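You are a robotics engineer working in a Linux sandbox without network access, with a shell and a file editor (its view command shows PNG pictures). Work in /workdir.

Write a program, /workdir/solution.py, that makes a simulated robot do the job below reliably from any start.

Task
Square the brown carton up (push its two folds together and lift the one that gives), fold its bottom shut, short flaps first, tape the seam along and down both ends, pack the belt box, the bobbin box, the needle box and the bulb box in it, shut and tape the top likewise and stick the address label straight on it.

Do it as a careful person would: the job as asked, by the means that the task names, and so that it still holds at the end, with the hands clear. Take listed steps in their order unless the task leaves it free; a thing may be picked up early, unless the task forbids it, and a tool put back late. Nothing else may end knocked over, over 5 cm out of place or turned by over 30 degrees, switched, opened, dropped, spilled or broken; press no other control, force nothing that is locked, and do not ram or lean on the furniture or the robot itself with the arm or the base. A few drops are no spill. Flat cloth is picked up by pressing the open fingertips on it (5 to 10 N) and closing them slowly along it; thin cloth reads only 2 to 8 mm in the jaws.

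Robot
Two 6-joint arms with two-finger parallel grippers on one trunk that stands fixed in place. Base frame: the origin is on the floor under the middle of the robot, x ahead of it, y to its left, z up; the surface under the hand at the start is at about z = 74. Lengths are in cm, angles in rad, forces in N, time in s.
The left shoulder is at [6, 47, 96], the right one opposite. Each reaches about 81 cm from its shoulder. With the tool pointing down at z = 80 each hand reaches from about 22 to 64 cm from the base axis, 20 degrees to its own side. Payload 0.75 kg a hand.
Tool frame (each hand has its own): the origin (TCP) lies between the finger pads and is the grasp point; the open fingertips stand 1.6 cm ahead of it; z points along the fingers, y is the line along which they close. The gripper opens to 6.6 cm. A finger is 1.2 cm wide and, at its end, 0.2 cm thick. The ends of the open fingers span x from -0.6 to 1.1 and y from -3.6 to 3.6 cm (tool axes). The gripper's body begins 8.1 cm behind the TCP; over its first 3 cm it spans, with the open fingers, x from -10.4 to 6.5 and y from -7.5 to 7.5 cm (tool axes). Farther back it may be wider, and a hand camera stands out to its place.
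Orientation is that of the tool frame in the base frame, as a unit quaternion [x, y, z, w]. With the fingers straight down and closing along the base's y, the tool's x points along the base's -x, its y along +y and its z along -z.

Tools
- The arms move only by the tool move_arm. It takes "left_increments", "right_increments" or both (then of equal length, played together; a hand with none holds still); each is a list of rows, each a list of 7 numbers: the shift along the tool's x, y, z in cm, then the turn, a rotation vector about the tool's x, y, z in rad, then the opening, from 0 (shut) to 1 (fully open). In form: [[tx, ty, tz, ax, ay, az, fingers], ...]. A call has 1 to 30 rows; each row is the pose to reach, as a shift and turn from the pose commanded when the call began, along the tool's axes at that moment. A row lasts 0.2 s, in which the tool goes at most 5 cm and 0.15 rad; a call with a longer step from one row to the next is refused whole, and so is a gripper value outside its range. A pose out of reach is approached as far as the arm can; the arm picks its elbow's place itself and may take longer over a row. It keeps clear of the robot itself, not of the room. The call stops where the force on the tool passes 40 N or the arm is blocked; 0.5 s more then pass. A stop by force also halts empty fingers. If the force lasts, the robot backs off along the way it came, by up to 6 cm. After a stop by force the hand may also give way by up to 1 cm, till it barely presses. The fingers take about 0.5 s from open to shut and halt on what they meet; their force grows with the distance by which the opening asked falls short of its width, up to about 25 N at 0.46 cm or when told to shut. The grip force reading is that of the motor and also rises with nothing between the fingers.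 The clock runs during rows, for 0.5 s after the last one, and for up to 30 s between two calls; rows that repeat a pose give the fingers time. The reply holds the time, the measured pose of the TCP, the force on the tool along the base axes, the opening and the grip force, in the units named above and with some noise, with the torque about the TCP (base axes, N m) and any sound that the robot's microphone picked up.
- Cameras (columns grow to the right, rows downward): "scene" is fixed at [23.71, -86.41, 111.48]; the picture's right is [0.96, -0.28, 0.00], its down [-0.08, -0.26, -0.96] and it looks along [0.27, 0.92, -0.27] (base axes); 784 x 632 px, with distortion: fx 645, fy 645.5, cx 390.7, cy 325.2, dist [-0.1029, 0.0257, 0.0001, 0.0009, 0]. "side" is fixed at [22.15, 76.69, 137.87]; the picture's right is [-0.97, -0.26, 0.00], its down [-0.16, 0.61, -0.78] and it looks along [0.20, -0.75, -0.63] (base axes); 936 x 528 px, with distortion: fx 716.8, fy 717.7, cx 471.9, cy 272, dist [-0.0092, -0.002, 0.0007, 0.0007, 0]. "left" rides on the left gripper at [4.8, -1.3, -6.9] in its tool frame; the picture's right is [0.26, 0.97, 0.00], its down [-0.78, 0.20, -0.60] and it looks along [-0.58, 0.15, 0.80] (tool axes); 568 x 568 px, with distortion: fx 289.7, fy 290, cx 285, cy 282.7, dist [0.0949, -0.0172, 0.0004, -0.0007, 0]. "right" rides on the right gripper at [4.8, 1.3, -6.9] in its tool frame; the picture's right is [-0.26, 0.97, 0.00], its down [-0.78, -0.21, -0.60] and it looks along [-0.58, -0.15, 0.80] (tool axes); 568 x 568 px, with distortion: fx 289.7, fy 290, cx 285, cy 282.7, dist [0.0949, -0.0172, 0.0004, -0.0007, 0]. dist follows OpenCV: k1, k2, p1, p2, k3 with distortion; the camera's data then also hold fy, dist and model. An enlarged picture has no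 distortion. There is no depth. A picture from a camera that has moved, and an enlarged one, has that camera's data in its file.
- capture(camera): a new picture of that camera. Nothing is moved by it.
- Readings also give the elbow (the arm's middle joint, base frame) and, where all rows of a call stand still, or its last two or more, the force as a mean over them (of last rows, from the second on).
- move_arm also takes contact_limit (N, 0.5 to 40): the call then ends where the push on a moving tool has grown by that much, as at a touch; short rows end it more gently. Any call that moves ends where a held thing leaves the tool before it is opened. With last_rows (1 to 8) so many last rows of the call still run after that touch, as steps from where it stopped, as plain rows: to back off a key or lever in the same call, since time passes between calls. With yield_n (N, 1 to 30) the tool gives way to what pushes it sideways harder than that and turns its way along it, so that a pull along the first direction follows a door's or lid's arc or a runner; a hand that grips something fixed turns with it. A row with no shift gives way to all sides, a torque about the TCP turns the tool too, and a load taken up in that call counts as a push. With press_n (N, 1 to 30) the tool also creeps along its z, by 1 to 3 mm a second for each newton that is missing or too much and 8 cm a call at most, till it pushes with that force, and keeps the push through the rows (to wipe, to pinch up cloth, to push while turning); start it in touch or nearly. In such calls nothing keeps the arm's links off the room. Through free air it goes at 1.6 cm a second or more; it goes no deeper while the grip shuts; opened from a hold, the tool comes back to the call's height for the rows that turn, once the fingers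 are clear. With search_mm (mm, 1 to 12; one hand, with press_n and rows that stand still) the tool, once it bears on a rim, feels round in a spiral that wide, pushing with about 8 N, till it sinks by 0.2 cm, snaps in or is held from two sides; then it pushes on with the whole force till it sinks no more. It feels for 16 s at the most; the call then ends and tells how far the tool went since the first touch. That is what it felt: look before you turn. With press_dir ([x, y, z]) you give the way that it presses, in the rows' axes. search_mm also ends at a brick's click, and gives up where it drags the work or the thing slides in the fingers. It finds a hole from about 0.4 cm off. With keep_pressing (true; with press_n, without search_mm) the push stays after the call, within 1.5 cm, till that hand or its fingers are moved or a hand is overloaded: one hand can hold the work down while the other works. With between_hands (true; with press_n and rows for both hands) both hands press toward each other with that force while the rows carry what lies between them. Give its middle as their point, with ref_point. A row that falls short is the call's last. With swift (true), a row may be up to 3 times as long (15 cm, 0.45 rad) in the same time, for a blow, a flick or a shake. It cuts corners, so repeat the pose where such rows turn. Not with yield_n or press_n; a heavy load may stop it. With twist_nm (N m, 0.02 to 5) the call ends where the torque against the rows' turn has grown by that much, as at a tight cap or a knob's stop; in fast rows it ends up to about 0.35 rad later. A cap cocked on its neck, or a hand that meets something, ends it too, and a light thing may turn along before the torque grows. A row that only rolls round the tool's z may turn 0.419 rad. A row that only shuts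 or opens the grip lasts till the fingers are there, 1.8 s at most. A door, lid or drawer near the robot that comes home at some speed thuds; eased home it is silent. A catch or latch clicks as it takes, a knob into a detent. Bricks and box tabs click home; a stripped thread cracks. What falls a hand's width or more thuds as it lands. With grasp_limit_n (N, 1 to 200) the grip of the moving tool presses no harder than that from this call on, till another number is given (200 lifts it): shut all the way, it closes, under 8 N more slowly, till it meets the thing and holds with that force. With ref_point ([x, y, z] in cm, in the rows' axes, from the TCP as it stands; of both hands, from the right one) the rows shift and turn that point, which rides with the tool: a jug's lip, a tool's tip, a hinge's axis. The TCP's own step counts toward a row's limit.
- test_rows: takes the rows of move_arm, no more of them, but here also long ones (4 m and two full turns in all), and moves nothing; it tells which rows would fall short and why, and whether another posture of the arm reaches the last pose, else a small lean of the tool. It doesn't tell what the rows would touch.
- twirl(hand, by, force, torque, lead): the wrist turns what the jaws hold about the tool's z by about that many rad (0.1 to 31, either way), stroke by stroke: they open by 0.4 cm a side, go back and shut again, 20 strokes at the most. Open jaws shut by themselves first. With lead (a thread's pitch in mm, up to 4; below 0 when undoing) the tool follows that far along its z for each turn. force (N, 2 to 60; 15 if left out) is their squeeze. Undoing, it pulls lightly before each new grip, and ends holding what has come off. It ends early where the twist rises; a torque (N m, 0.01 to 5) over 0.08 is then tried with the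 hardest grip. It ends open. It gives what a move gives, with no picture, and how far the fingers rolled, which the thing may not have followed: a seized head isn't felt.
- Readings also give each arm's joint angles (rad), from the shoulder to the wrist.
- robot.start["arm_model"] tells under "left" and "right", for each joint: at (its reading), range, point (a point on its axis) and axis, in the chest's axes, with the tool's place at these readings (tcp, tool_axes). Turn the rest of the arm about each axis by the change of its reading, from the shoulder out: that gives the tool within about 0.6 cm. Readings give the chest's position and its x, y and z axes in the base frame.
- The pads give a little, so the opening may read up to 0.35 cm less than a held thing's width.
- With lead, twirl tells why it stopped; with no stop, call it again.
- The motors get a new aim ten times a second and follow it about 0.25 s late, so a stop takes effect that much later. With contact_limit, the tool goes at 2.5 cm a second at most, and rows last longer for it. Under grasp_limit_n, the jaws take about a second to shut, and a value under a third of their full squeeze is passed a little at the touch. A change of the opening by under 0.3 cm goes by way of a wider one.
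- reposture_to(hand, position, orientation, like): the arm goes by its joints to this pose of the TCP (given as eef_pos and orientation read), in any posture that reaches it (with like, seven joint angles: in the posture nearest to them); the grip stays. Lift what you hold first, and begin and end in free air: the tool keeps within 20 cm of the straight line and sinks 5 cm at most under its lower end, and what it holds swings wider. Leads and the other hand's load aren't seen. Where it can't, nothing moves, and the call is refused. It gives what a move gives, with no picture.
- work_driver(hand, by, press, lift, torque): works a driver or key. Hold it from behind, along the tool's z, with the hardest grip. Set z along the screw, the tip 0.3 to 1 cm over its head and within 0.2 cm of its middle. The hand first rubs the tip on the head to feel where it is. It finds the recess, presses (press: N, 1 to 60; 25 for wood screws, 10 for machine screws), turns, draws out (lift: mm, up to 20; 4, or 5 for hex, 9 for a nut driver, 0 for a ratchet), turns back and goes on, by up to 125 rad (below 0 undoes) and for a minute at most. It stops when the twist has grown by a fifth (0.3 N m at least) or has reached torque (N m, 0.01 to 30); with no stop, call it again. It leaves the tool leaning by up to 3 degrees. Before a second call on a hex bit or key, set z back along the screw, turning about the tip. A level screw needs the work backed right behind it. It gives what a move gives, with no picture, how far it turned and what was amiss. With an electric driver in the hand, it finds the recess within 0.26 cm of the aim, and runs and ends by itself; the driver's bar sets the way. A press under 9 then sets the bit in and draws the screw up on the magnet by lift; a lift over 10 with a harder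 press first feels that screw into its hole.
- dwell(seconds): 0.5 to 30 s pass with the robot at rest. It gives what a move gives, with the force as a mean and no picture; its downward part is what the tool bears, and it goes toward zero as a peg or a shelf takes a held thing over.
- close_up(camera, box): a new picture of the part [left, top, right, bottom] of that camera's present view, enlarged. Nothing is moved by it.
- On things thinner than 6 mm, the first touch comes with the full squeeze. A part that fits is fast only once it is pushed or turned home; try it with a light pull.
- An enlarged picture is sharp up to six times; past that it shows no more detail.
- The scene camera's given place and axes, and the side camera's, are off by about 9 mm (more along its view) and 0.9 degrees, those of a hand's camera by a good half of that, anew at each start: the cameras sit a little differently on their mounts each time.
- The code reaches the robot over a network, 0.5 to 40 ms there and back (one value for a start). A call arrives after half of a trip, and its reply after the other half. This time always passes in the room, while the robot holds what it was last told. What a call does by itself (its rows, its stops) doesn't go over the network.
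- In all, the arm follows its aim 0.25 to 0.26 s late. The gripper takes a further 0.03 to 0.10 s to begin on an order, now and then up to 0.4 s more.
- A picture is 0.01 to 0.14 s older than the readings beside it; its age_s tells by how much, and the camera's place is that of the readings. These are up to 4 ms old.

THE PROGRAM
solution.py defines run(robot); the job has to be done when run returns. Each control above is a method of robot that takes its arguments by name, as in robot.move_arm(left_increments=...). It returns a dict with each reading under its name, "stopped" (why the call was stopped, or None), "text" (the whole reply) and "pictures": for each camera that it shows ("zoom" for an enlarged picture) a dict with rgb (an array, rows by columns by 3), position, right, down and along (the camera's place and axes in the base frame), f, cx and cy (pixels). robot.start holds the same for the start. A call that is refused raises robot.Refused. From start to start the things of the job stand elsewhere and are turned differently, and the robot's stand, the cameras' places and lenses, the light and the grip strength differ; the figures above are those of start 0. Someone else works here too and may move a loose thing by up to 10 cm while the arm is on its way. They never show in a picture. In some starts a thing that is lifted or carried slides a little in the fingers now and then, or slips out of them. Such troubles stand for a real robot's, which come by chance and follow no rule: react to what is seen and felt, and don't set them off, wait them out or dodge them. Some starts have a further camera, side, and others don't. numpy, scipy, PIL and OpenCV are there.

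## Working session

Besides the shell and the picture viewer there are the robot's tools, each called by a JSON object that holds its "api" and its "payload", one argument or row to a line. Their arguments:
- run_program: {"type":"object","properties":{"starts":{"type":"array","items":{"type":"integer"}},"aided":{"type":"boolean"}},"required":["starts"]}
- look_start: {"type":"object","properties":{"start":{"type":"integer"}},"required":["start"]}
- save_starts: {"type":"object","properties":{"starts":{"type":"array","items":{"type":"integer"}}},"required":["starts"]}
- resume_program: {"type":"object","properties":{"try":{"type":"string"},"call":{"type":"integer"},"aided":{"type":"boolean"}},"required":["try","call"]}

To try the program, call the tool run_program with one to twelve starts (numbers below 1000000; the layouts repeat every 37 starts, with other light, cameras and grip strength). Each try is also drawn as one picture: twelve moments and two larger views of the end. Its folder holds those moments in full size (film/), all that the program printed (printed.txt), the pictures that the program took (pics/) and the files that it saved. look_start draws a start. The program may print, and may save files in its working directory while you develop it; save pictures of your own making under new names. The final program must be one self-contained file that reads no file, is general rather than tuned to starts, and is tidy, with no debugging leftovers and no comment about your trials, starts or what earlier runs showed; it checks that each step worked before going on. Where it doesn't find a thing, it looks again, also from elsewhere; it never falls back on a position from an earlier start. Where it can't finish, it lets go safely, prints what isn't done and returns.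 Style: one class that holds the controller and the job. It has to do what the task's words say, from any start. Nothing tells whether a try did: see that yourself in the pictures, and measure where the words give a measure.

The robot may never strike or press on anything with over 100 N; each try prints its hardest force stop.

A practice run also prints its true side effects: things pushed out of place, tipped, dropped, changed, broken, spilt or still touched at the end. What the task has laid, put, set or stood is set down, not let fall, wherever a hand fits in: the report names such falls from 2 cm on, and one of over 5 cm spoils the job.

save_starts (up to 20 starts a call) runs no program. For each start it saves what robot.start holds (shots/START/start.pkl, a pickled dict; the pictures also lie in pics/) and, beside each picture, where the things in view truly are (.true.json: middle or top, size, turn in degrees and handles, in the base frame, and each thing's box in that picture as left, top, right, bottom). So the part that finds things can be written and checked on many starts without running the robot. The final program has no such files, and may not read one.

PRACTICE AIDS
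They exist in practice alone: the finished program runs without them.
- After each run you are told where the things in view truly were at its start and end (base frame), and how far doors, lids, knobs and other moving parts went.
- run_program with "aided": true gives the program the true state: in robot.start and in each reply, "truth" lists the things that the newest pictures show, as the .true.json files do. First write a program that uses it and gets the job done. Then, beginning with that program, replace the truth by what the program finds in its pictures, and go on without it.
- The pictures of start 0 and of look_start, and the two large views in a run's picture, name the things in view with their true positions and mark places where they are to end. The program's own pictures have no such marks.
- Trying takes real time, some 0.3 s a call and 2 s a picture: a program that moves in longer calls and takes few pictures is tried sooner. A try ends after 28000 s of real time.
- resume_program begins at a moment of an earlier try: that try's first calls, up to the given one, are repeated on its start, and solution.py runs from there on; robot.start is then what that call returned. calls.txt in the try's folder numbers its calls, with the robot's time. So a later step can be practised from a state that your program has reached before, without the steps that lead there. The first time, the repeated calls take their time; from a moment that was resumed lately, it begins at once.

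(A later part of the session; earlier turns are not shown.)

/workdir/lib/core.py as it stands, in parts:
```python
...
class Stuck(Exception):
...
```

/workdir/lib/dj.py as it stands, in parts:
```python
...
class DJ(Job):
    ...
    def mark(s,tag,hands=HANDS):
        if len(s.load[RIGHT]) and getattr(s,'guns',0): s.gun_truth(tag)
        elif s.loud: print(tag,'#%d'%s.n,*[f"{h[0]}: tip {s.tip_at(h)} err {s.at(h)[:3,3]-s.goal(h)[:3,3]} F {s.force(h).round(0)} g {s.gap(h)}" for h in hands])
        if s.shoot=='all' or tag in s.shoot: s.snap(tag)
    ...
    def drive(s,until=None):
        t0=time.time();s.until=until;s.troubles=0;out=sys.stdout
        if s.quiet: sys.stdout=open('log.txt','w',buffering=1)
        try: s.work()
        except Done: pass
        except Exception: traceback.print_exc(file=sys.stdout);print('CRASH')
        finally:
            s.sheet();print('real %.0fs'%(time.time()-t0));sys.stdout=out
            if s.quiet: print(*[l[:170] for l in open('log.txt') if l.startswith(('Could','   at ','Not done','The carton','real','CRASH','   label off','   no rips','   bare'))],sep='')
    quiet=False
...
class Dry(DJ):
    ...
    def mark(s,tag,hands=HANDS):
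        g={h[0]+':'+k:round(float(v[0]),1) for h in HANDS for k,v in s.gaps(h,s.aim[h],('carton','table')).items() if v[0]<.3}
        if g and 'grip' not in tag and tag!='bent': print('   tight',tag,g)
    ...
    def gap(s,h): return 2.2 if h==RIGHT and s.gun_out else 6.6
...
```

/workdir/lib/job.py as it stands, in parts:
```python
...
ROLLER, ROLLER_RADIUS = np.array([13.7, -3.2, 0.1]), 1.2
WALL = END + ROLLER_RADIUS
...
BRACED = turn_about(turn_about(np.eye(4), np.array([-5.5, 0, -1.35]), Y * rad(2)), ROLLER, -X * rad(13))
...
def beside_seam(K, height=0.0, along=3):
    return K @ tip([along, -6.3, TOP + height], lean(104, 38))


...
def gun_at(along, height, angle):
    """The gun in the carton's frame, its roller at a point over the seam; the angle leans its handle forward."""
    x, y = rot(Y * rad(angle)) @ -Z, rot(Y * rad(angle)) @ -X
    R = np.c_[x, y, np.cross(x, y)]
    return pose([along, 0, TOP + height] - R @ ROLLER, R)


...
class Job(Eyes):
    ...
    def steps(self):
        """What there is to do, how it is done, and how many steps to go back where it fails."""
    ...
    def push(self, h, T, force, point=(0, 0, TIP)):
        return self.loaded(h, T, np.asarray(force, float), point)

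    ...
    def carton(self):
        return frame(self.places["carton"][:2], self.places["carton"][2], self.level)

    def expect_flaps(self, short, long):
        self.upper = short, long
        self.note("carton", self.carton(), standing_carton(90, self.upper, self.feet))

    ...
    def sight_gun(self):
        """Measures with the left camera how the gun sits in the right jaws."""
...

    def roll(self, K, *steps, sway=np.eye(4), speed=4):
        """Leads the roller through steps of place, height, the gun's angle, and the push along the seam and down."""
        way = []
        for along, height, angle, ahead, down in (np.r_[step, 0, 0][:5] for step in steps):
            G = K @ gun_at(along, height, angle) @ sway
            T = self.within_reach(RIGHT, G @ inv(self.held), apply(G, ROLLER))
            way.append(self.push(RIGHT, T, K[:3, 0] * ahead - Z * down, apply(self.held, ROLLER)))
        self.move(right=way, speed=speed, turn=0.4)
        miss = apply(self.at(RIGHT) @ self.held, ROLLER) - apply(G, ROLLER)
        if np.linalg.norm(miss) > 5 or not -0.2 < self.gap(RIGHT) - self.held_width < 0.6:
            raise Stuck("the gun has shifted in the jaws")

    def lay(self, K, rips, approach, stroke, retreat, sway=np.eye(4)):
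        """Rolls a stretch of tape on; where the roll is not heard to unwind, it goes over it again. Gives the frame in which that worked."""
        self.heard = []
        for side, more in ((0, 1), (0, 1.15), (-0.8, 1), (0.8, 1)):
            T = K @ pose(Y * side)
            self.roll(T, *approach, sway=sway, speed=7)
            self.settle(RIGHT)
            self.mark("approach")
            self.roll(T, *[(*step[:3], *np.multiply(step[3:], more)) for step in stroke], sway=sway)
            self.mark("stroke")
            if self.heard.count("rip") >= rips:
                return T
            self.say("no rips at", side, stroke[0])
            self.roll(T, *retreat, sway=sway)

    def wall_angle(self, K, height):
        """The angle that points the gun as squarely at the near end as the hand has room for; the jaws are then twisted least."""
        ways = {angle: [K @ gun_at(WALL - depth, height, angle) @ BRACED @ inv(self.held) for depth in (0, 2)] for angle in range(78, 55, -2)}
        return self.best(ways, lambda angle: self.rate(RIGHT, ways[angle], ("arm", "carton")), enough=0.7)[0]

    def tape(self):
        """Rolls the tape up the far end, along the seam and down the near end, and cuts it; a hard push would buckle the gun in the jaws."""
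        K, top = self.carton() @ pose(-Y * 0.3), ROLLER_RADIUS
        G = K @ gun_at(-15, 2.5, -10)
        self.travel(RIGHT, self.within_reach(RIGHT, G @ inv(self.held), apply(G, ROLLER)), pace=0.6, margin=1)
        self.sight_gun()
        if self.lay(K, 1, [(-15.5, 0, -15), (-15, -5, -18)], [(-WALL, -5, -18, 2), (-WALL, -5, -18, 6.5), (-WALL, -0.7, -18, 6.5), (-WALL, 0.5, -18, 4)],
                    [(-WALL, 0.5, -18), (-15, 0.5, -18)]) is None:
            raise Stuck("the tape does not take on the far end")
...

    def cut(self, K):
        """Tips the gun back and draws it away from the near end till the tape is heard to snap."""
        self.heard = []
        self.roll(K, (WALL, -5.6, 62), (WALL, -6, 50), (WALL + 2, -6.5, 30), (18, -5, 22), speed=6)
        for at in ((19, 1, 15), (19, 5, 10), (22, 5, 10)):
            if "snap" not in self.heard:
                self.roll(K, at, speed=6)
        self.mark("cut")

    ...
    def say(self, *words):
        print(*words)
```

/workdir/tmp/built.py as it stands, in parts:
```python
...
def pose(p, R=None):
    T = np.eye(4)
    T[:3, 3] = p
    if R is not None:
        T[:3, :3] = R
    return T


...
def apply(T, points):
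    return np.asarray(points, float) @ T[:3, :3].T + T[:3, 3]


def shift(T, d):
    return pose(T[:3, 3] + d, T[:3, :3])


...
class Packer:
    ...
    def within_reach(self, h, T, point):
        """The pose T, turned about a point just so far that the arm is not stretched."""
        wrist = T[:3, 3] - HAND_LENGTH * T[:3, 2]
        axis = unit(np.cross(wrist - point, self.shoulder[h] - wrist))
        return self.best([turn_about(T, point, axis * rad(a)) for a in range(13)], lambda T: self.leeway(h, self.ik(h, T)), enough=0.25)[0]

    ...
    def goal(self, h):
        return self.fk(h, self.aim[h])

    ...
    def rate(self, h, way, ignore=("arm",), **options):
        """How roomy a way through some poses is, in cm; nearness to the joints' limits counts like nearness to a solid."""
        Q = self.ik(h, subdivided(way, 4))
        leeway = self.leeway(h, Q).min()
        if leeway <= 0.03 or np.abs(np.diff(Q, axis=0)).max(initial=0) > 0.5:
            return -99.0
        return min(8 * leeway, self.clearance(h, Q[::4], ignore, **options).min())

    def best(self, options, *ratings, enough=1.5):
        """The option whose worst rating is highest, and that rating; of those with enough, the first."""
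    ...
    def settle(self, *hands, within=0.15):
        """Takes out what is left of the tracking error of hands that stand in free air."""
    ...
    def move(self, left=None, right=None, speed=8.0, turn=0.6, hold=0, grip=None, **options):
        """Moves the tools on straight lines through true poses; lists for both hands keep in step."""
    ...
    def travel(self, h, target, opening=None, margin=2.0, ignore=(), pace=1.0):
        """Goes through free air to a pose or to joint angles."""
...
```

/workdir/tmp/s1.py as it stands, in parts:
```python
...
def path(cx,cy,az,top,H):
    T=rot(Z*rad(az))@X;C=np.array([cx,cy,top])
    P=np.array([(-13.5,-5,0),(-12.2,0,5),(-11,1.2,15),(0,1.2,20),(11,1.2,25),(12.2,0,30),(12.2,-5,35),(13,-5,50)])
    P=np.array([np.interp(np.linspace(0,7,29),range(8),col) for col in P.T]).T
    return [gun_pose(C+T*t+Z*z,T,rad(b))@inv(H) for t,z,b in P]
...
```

View /workdir/tmp/m.png

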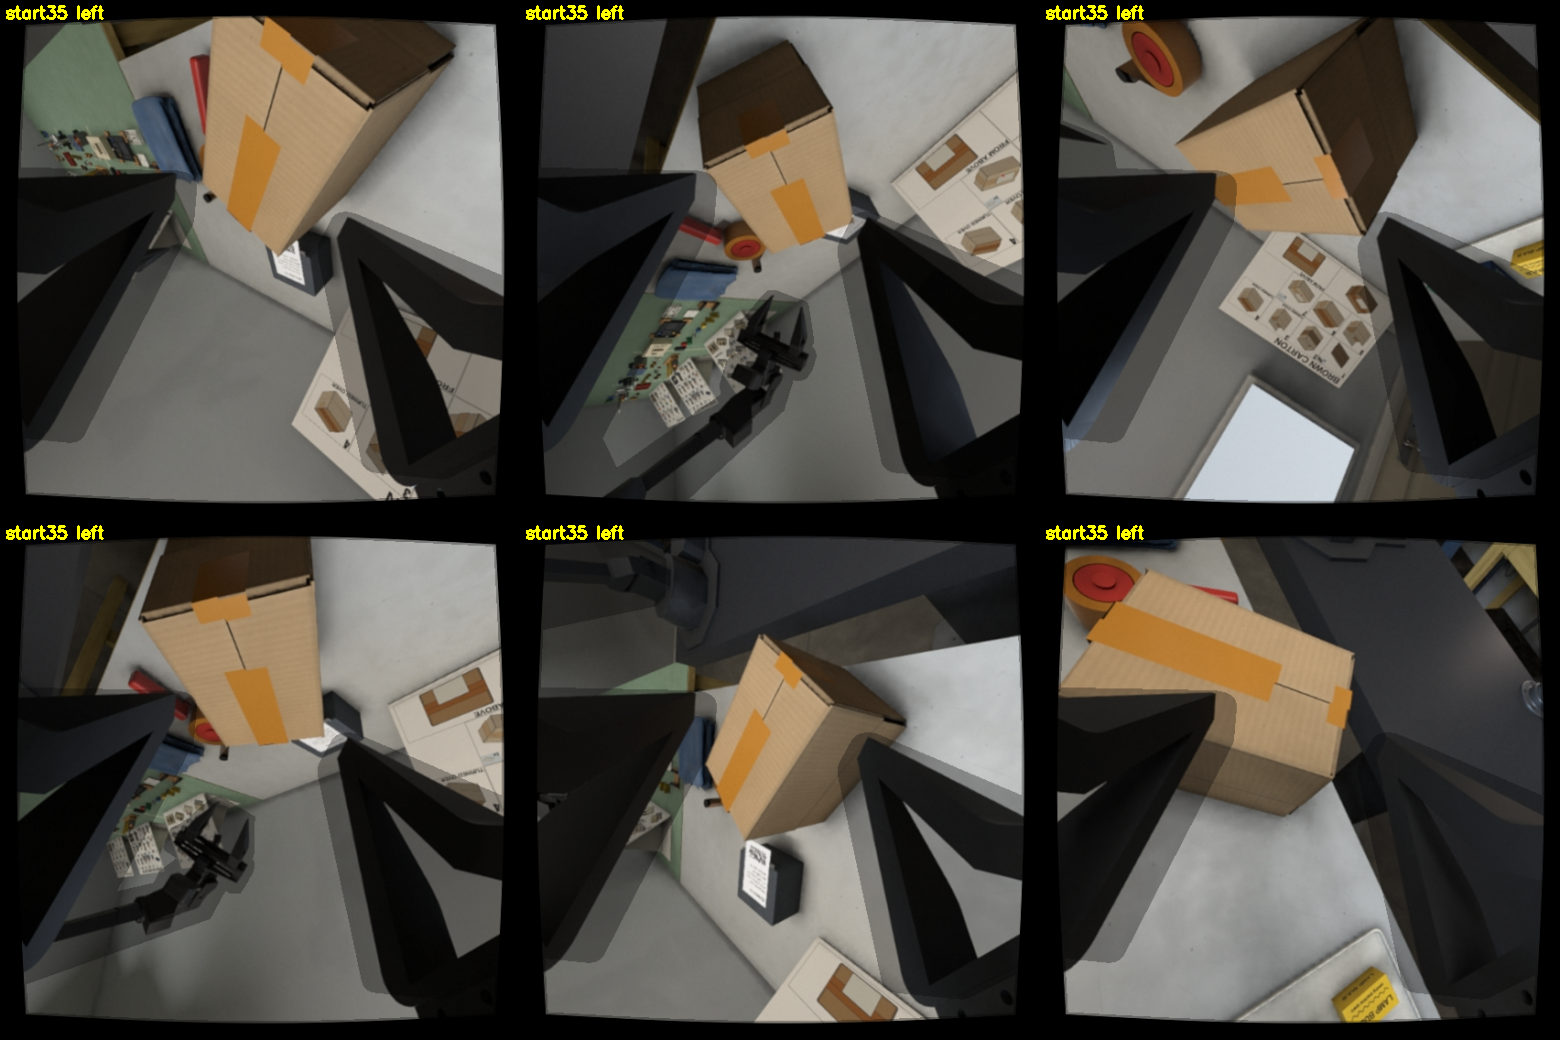

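```bash
cd /workdir; python - <<'EOF'
import re
for st in range(30,36):
    L=open(f'runs/110_start{st}/log.txt').read().split('\n');rips=[];out=[]
    for l in L:
        if l.startswith('   gun ['): out=[];rips=[]
        if 'heard' in l: rips+=re.findall('rip|snap',l)
        if l.startswith(' G'):
            v=[np for np in re.findall(r'\[([^\]]*)\]',l)];f=lambda s:[float(x) for x in s.split()]
            est,true,cmd=f(v[0]),f(v[1]),f(v[-1]);r=''.join(x[0] for x in rips);rips=[]
            if 'approach' in l and abs(est[0])>12 and est[0]>0 and out: print(st,' | '.join(out),'| corner',r);out=None
            elif out is not None and 'approach' not in l: out.append(f"x{true[0]:5.1f} y{true[1]:4.1f} lag{(est[2]-cmd[2]) if est[2]>0.8 and abs(cmd[2])<.6 else cmd[0]-est[0]:4.1f} g{re.search(r' g (\S+)',l)[1]:4s} {r:4s}")
EOF
```

```text
30 x-12.0 y-0.3 lag 1.0 g2.27 rr   | x -3.2 y 0.4 lag 2.1 g2.16 rrr  | x  9.1 y 0.7 lag 1.9 g2.16 rrrr | corner 
30 x-12.4 y-0.8 lag 1.2 g2.3  rsrsr | x -2.6 y-0.1 lag 1.6 g2.16 rrr  | x  9.9 y-0.2 lag 1.4 g2.16 rrrr | corner 
31 x-11.8 y-0.9 lag 0.9 g2.26 rr   | x -3.0 y-0.1 lag 1.8 g2.16 rrr  | x  9.7 y 0.6 lag 1.6 g2.16 rrrr | corner 
31 x-12.6 y-0.7 lag 1.1 g2.34 rsr  | x -2.7 y-0.8 lag 1.9 g2.16 rrr  | x 10.1 y-0.6 lag 1.8 g2.16 rrrr | corner 
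32 x-12.7 y-0.5 lag 1.3 g2.27 r    | x -2.9 y 0.3 lag 1.8 g2.17 rrr  | x  9.8 y 0.2 lag 1.6 g2.17 rrrr | corner 
32 x-12.8 y 0.0 lag 1.3 g2.29 rsr  | x -3.2 y 0.4 lag 1.8 g2.17 rrr  | x  9.3 y 0.1 lag 1.6 g2.17 rrrr | corner 
33 x-13.0 y-0.2 lag 1.1 g2.3  r    | x -3.7 y 0.5 lag 2.0 g2.16 rrr  | x  9.6 y 0.5 lag 1.9 g2.16 rrrr | corner 
33 x-12.8 y-1.0 lag 0.9 g2.3  r    | x -3.3 y-0.4 lag 1.9 g2.16 rrr  | x  9.6 y 0.1 lag 1.8 g2.16 rrrr | corner 
33 x-12.6 y-0.2 lag 1.3 g2.32 rsr  | x -2.5 y 0.8 lag 1.7 g2.16 rrr  | x 10.2 y 0.4 lag 1.6 g2.16 rrrr | corner 
34 x-12.6 y-0.3 lag 1.1 g2.3  rr   | x -3.3 y-0.4 lag 2.0 g2.18 rrr  | x  9.5 y-0.1 lag 1.8 g2.18 rrr  | corner 
34 x-12.6 y-0.4 lag 1.2 g2.3  rsrsr | x -3.2 y 0.2 lag 1.8 g2.18 rrr  | x  9.3 y-0.2 lag 1.7 g2.18 rrrr | corner 
34 x-12.7 y-0.2 lag 1.4 g2.3  rsrsr | x -3.0 y-0.2 lag 1.8 g2.18 rrr  | x  9.3 y-0.1 lag 1.6 g2.18 rrrr | corner 
34 x-12.7 y 0.1 lag 1.5 g2.3  rsrsr | x -3.0 y 0.5 lag 1.8 g2.18 rrr  | x  9.8 y 0.8 lag 1.7 g2.18 rrrr | corner 
35 x-12.1 y-0.5 lag 0.4 g2.16 rr   | x -3.7 y 0.6 lag 1.1 g2.17 rr   | x  8.7 y 1.3 lag 0.9 g2.17 rrs  | corner r
35 x-11.7 y-1.3 lag 0.5 g2.18 rr   | x -3.6 y 0.1 lag 1.2 g2.16 rrr  | x  9.7 y 1.0 lag 1.0 g2.16 rr   | corner sr
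35 x-12.0 y-0.8 lag 0.1 g2.25 rr   | x -3.9 y-0.4 lag 1.2 g2.16 rr   | x  9.6 y 0.6 lag 0.9 g2.16 r    | corner sr
35 x-12.5 y-1.3 lag 0.5 g2.3  r    | x -3.7 y-0.2 lag 1.2 g2.17 rrr  | x  9.4 y 0.7 lag 0.9 g2.17 rr   | corner sr
```

```bash
cd /workdir; cp lib/job.py lib/job_v9.py; python - <<'EOF'
p='lib/job.py';s=open(p).read()
old=s[s.index('    def roll(self, K'):s.index('    def cut(self')]
new='''    def roll(self, K, *steps, sway=np.eye(4), speed=4):
        """Leads the roller through steps of place, height, the gun's angle, and the push along the seam and down; tells how far off it ends."""
        way = []
        for along, height, angle, ahead, down in (np.r_[step, 0, 0][:5] for step in steps):
            G = K @ gun_at(along, height, angle) @ sway
            T = self.within_reach(RIGHT, G @ inv(self.held), apply(G, ROLLER))
            way.append(self.push(RIGHT, T, K[:3, 0] * ahead - Z * down, apply(self.held, ROLLER)))
        self.move(right=way, speed=speed, turn=0.4)
        miss = apply(self.at(RIGHT) @ self.held, ROLLER) - apply(G, ROLLER)
        if np.linalg.norm(miss) > 5 or not -0.2 < self.gap(RIGHT) - self.held_width < 0.6:
            raise Stuck("the gun has shifted in the jaws")
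        return miss

    def poise(self, K, *steps, sway=np.eye(4)):
        """Brings the roller through the air to where a stretch of tape begins."""
        self.roll(K, *steps, sway=sway, speed=7)
        self.settle(RIGHT)
        self.mark("approach")

    def lay(self, K, rips, stroke, way_back, sway=np.eye(4)):
        """Rolls a stretch of tape on; till the roll is heard to unwind enough, it goes over it again, harder and a little to one side."""
        T = K
        for side, more in ((0, 1), (-0.6, 1.15), (0.6, 1.15), (-1.3, 1.15)):
            if side:
                self.say("few rips", self.heard, stroke[0])
                self.roll(T, way_back[0], sway=sway)
                T = K @ pose(Y * side)
                self.poise(T, *way_back[1:], sway=sway)
            self.heard = []
            self.roll(T, *[(*step[:3], *np.multiply(step[3:], more)) for step in stroke], sway=sway)
            self.mark("stroke")
            if self.heard.count("rip") >= rips:
                break
        return T

    def wall_angle(self, K, height):
        """The angle that points the gun as squarely at the near end as the hand has room for; the jaws are then twisted least."""
        ways = {angle: [K @ gun_at(WALL - depth, height, angle) @ BRACED @ inv(self.held) for depth in (0, 2)] for angle in range(78, 55, -2)}
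        return self.best(ways, lambda angle: self.rate(RIGHT, ways[angle], ("arm", "carton")), enough=0.7)[0]

    def tape(self):
        """Rolls the tape up the far end, along the seam and down the near end, and cuts it; a hard push would buckle the gun in the jaws."""
        K = self.carton()
        G = K @ gun_at(-15, 2.5, -10)
        self.travel(RIGHT, self.within_reach(RIGHT, G @ inv(self.held), apply(G, ROLLER)), pace=0.6, margin=1)
        self.sight_gun()
        self.tape_far_end(K @ pose(-Y * 0.2))
        self.tape_seam(K @ pose(-Y * 0.2))
        self.tape_near_end(K @ pose(-Y * 1.1))
        self.cut(K @ pose(-Y * 0.6))
        self.move(left=shift(self.goal(LEFT), Z * 7))

    def tape_far_end(self, K):
        start = [(-15.5, 0, -15), (-15, -5, -18)]
        self.poise(K, *start)
        self.lay(K, 1, [(-WALL, height, -18, force) for height, force in ((-5, 2), (-5, 6.5), (-0.7, 6.5), (0.5, 4))], [(-WALL, 0.5, -18), *start])
        if "rip" not in self.heard:
            raise Stuck("the tape does not take on the far end")
        self.roll(K, (-WALL, 1, -18), (-WALL - 0.3, ROLLER_RADIUS + 1.5, -10))

    def tape_seam(self, K):
        """Feels for the top with the roller and tapes its first part; the left hand then steps aside for the rest."""
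        def stretch(T, rips, force, *steps):
            return self.lay(T, rips, [(along, top, angle, 0, force) for along, angle in steps], [(along, top + 1.8, angle) for along, angle in steps[::-1]])

        top = ROLLER_RADIUS
        self.poise(K, (-9.8, top + 1.5, 0))
        felt = shift(K, Z * np.clip(self.roll(K, (-9.8, top, 0, 0, 5))[2], -1, 0.7))
        self.say("top felt at", felt[2, 3] - K[2, 3])
        felt = stretch(felt, 2, 6.8, (-9.8, 0), (-2.5, 6))
        self.move(left=shift(self.goal(LEFT), Z * 7))
        self.travel(LEFT, beside_seam(K, 3), opening=0, margin=1)
        self.move(left=self.push(LEFT, beside_seam(K), -12 * Z), speed=5)
        felt = stretch(felt, 3, 6.3, (-2.5, 6), (2, 12), (10.3, 15))
        self.expect_flaps(90, 90)
        self.roll(felt, (11.8, top, 36, 0, 5.5), (WALL, top + 0.3, 48))

    def tape_near_end(self, K):
        down = [(height, self.wall_angle(K, height)) for height in (-0.6, -2.3, -4, -5.6)]
        self.say("angles", down)
        self.poise(K, (WALL + 1.5, ROLLER_RADIUS + 0.7, 55), (WALL + 1.5, *down[0]), sway=BRACED)
        self.lay(K, 2, [(WALL, *down[0], -3.5), *[(WALL, *step, -4.4) for step in down[1:]]], [(WALL + 1.5, *down[i]) for i in (-1, 0)], BRACED)

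'''
s=s.replace(old,new)
open(p,'w').write(s)
p='lib/dj.py';s=open(p).read()
s=s.replace("'   no rips'","'   few rips'")
open(p,'w').write(s)
EOF
cat > tmp/tl.py <<'EOF'
import re,sys,glob
for f in sorted(glob.glob(f'/workdir/runs/{sys.argv[1]}_start*/log.txt')):
    rips=[];out=[];st=f.split('/')[-2][4:]
    for l in open(f):
        if l.startswith('   gun ['): out=[];rips=[]
        if 'heard' in l and l.startswith('   !'): rips+=re.findall('rip|snap',l)
        if 'top felt' in l: out.append('felt'+l.split()[-1])
        if l.startswith(' G'):
            v=re.findall(r'\[([^\]]*)\]',l);g=lambda s:[float(x) for x in s.split()]
            est,true,cmd=g(v[0]),g(v[1]),g(v[-1]);r=''.join(x[0] for x in rips);rips=[]
            if 'stroke' in l: out.append(f"x{true[0]:.0f} y{true[1]:.1f} "+(f"z{true[2]:.1f}" if true[0]>11.2 else f"lag{est[2]-cmd[2]:.1f}" if est[0]>-6 else "")+f" g{re.search(r' g (\S+)',l)[1]} {r}")
            elif 'approach' in l and est[0]>12: out.append(f"{r}@y{true[1]:.1f} z{true[2]:.1f}")
            elif 'cut' in l: print(st,' | '.join(out),'| cut',r)
        if l.startswith(('   bare','Could not tape')): print('    ',l.strip())
EOF
cat > solution.py <<'EOF'
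import sys; sys.path.insert(0,'/workdir/lib')
from dj import *
def run(robot):
    c=DJ(robot);c.guns=1;c.loud=False;c.shoot=();c.patience=1;c.quiet=True;c.held_width=2.16;c.done=11
    c.drive("check the")
EOF
```

```text
(no output)
```

{"api": "resume_program", "payload": {
  "try": "100_start20",
  "call": 272,
  "aided": true
}}

```text
start 20: the program ran to its end; ended at 532 s after 73 calls; force stops 0; side effects: none; picture: runs/111_start20/film.png
truly, at the start (base frame, cm): brown carton middle [44.4, -8.4, 74.2], turned -105.0 degrees; belt box middle [53.8, 17.8, 75.9], turned -86.0 degrees; brown carton inside top [40.1, -7.3, 81.8], turned -105.0 degrees; bobbin box middle [45.3, 17.0, 75.8], turned -91.0 degrees; needle box middle [35.2, 21.3, 75.6], turned 0.0 degrees; bulb box middle [35.5, 12.8, 76.1], turned 5.0 degrees; address label middle [67.5, -35.7, 81.5], turned -91.0 degrees; brown carton back bottom flap middle [32.0, -20.6, 75.1], turned to 0.0 degrees (shut 90.0, open 0.0); brown carton right bottom flap middle [31.5, -24.1, 74.4], turned to -0.0 degrees (shut 90.0, open 0.0); brown carton front bottom flap middle [35.8, -6.2, 74.2], turned to 0.0 degrees (shut 90.0, open 0.0); brown carton left bottom flap middle [37.1, -2.9, 74.8], turned to 0.0 degrees (shut 90.0, open 0.0); brown carton back wall middle [40.6, -22.9, 75.1], turned to 178.0 degrees (shut 90.0, open 0.0); order tray middle [43.8, 17.4, 74.6], turned -88.0 degrees; brown carton right wall middle [39.7, -26.3, 74.4], turned to 2.0 degrees (shut 90.0, open 0.0); brown carton left wall middle [45.3, -5.0, 74.8], turned to 2.0 degrees (shut 90.0, open 0.0); brown carton back top flap middle [49.2, -25.2, 75.1], turned to 0.0 degrees (shut 90.0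, open 0.0)
truly, at the end (base frame, cm): brown carton middle [33.5, -16.1, 86.6], turned -37.0 degrees; belt box middle [53.8, 17.9, 75.9], turned -86.0 degrees; brown carton inside top [38.1, -10.0, 91.1], turned -37.0 degrees; bobbin box middle [45.3, 17.1, 75.8], turned -91.0 degrees; needle box middle [35.2, 21.4, 75.6], turned 0.0 degrees; bulb box middle [35.5, 12.9, 76.1], turned 5.0 degrees; address label middle [67.5, -35.7, 81.5], turned -91.0 degrees; brown carton left bottom flap middle [32.3, -5.6, 91.0], turned to 94.1 degrees (shut 90.0, open 0.0); brown carton right bottom flap middle [44.1, -14.4, 91.2], turned to 92.6 degrees (shut 90.0, open 0.0); brown carton back bottom flap middle [40.6, -7.0, 91.7], turned to 90.4 degrees (shut 90.0, open 0.0); brown carton right wall middle [47.1, -16.8, 86.6], turned to 88.9 degrees (shut 90.0, open 0.0); brown carton left wall middle [29.3, -3.3, 86.6], turned to 88.9 degrees (shut 90.0, open 0.0); brown carton front bottom flap middle [35.8, -13.0, 91.7], turned to 90.4 degrees (shut 90.0, open 0.0); brown carton back wall middle [42.9, -4.0, 86.6], turned to 91.1 degrees (shut 90.0, open 0.0); brown carton right top flap middle [47.1, -16.8, 78.2], turned to -0.0 degrees (shut 90.0, open 0.0); brown carton left top flap middle [29.3, -3.3, 78.2], turned to 0.0 degrees (shut 90.0, open 0.0)
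truly, parts that move: brown carton back bottom flap turns from 90 (shut) to 0 (open) degrees: 0 at the start, 0 to 90.5 on the way, 90.4 at the end; brown carton right bottom flap turns from 90 (shut) to 0 (open) degrees: -0 at the start, -0 to 93.3 on the way, 92.6 at the end; brown carton front bottom flap turns from 90 (shut) to 0 (open) degrees: 0 at the start, 0 to 90.5 on the way, 90.4 at the end; brown carton left bottom flap turns from 90 (shut) to 0 (open) degrees: 0 at the start, 0 to 94.2 on the way, 94.1 at the end; brown carton back wall turns from 90 (shut) to 0 (open) degrees: 178 at the start, 91.1 to 178 on the way, 91.1 at the end; brown carton right wall turns from 90 (shut) to 0 (open) degrees: 2 at the start, 2 to 88.9 on the way, 88.9 at the end; brown carton left wall turns from 90 (shut) to 0 (open) degrees: 2 at the start, 2 to 88.9 on the way, 88.9 at the end; brown carton back top flap turns from 90 (shut) to 0 (open) degrees: 0 at the start, 0 to 1.5 on the way, 1.3 at the end
resume /workdir/runs/100_start20/s272.pkl 0.08
   few rips ['rip'] (12.549999999999999, -0.6, 78, -3.5)
   few rips ['rip'] (12.549999999999999, -0.6, 78, -3.5)
   few rips ['rip'] (12.549999999999999, -0.6, 78, -3.5)
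real 261s
```

```bash
cd /workdir; python tmp/tl.py 111; tail -5 runs/111_start20/log.txt
```

```text
start20 x-13 y0.1  g2.35 r | felt0.37 | x-3 y0.6 lag1.8 g2.18 rrr | x10 y0.9 lag1.7 g2.16 rrrr | @y-1.2 z-1.5 | x12 y0.4 z-7.1 g2.3 r | @y-0.6 z-2.6 | x12 y-0.3 z-7.4 g2.35 r | @y0.4 z-2.4 | x12 y0.8 z-6.6 g2.3 r | @y-1.2 z-2.4 | x12 y-0.8 z-7.7 g2.35 r | cut s
   MOVED red tape gun #255..333 by [0.7 0.5 0. ] tilt 0
== 13 put the tape gun back #334
   standing [ 38.1 -10.2 143.5  90.3  90.   90.4  90.   86.6]
== 14 check the bottom's tape #345
real 261s
```

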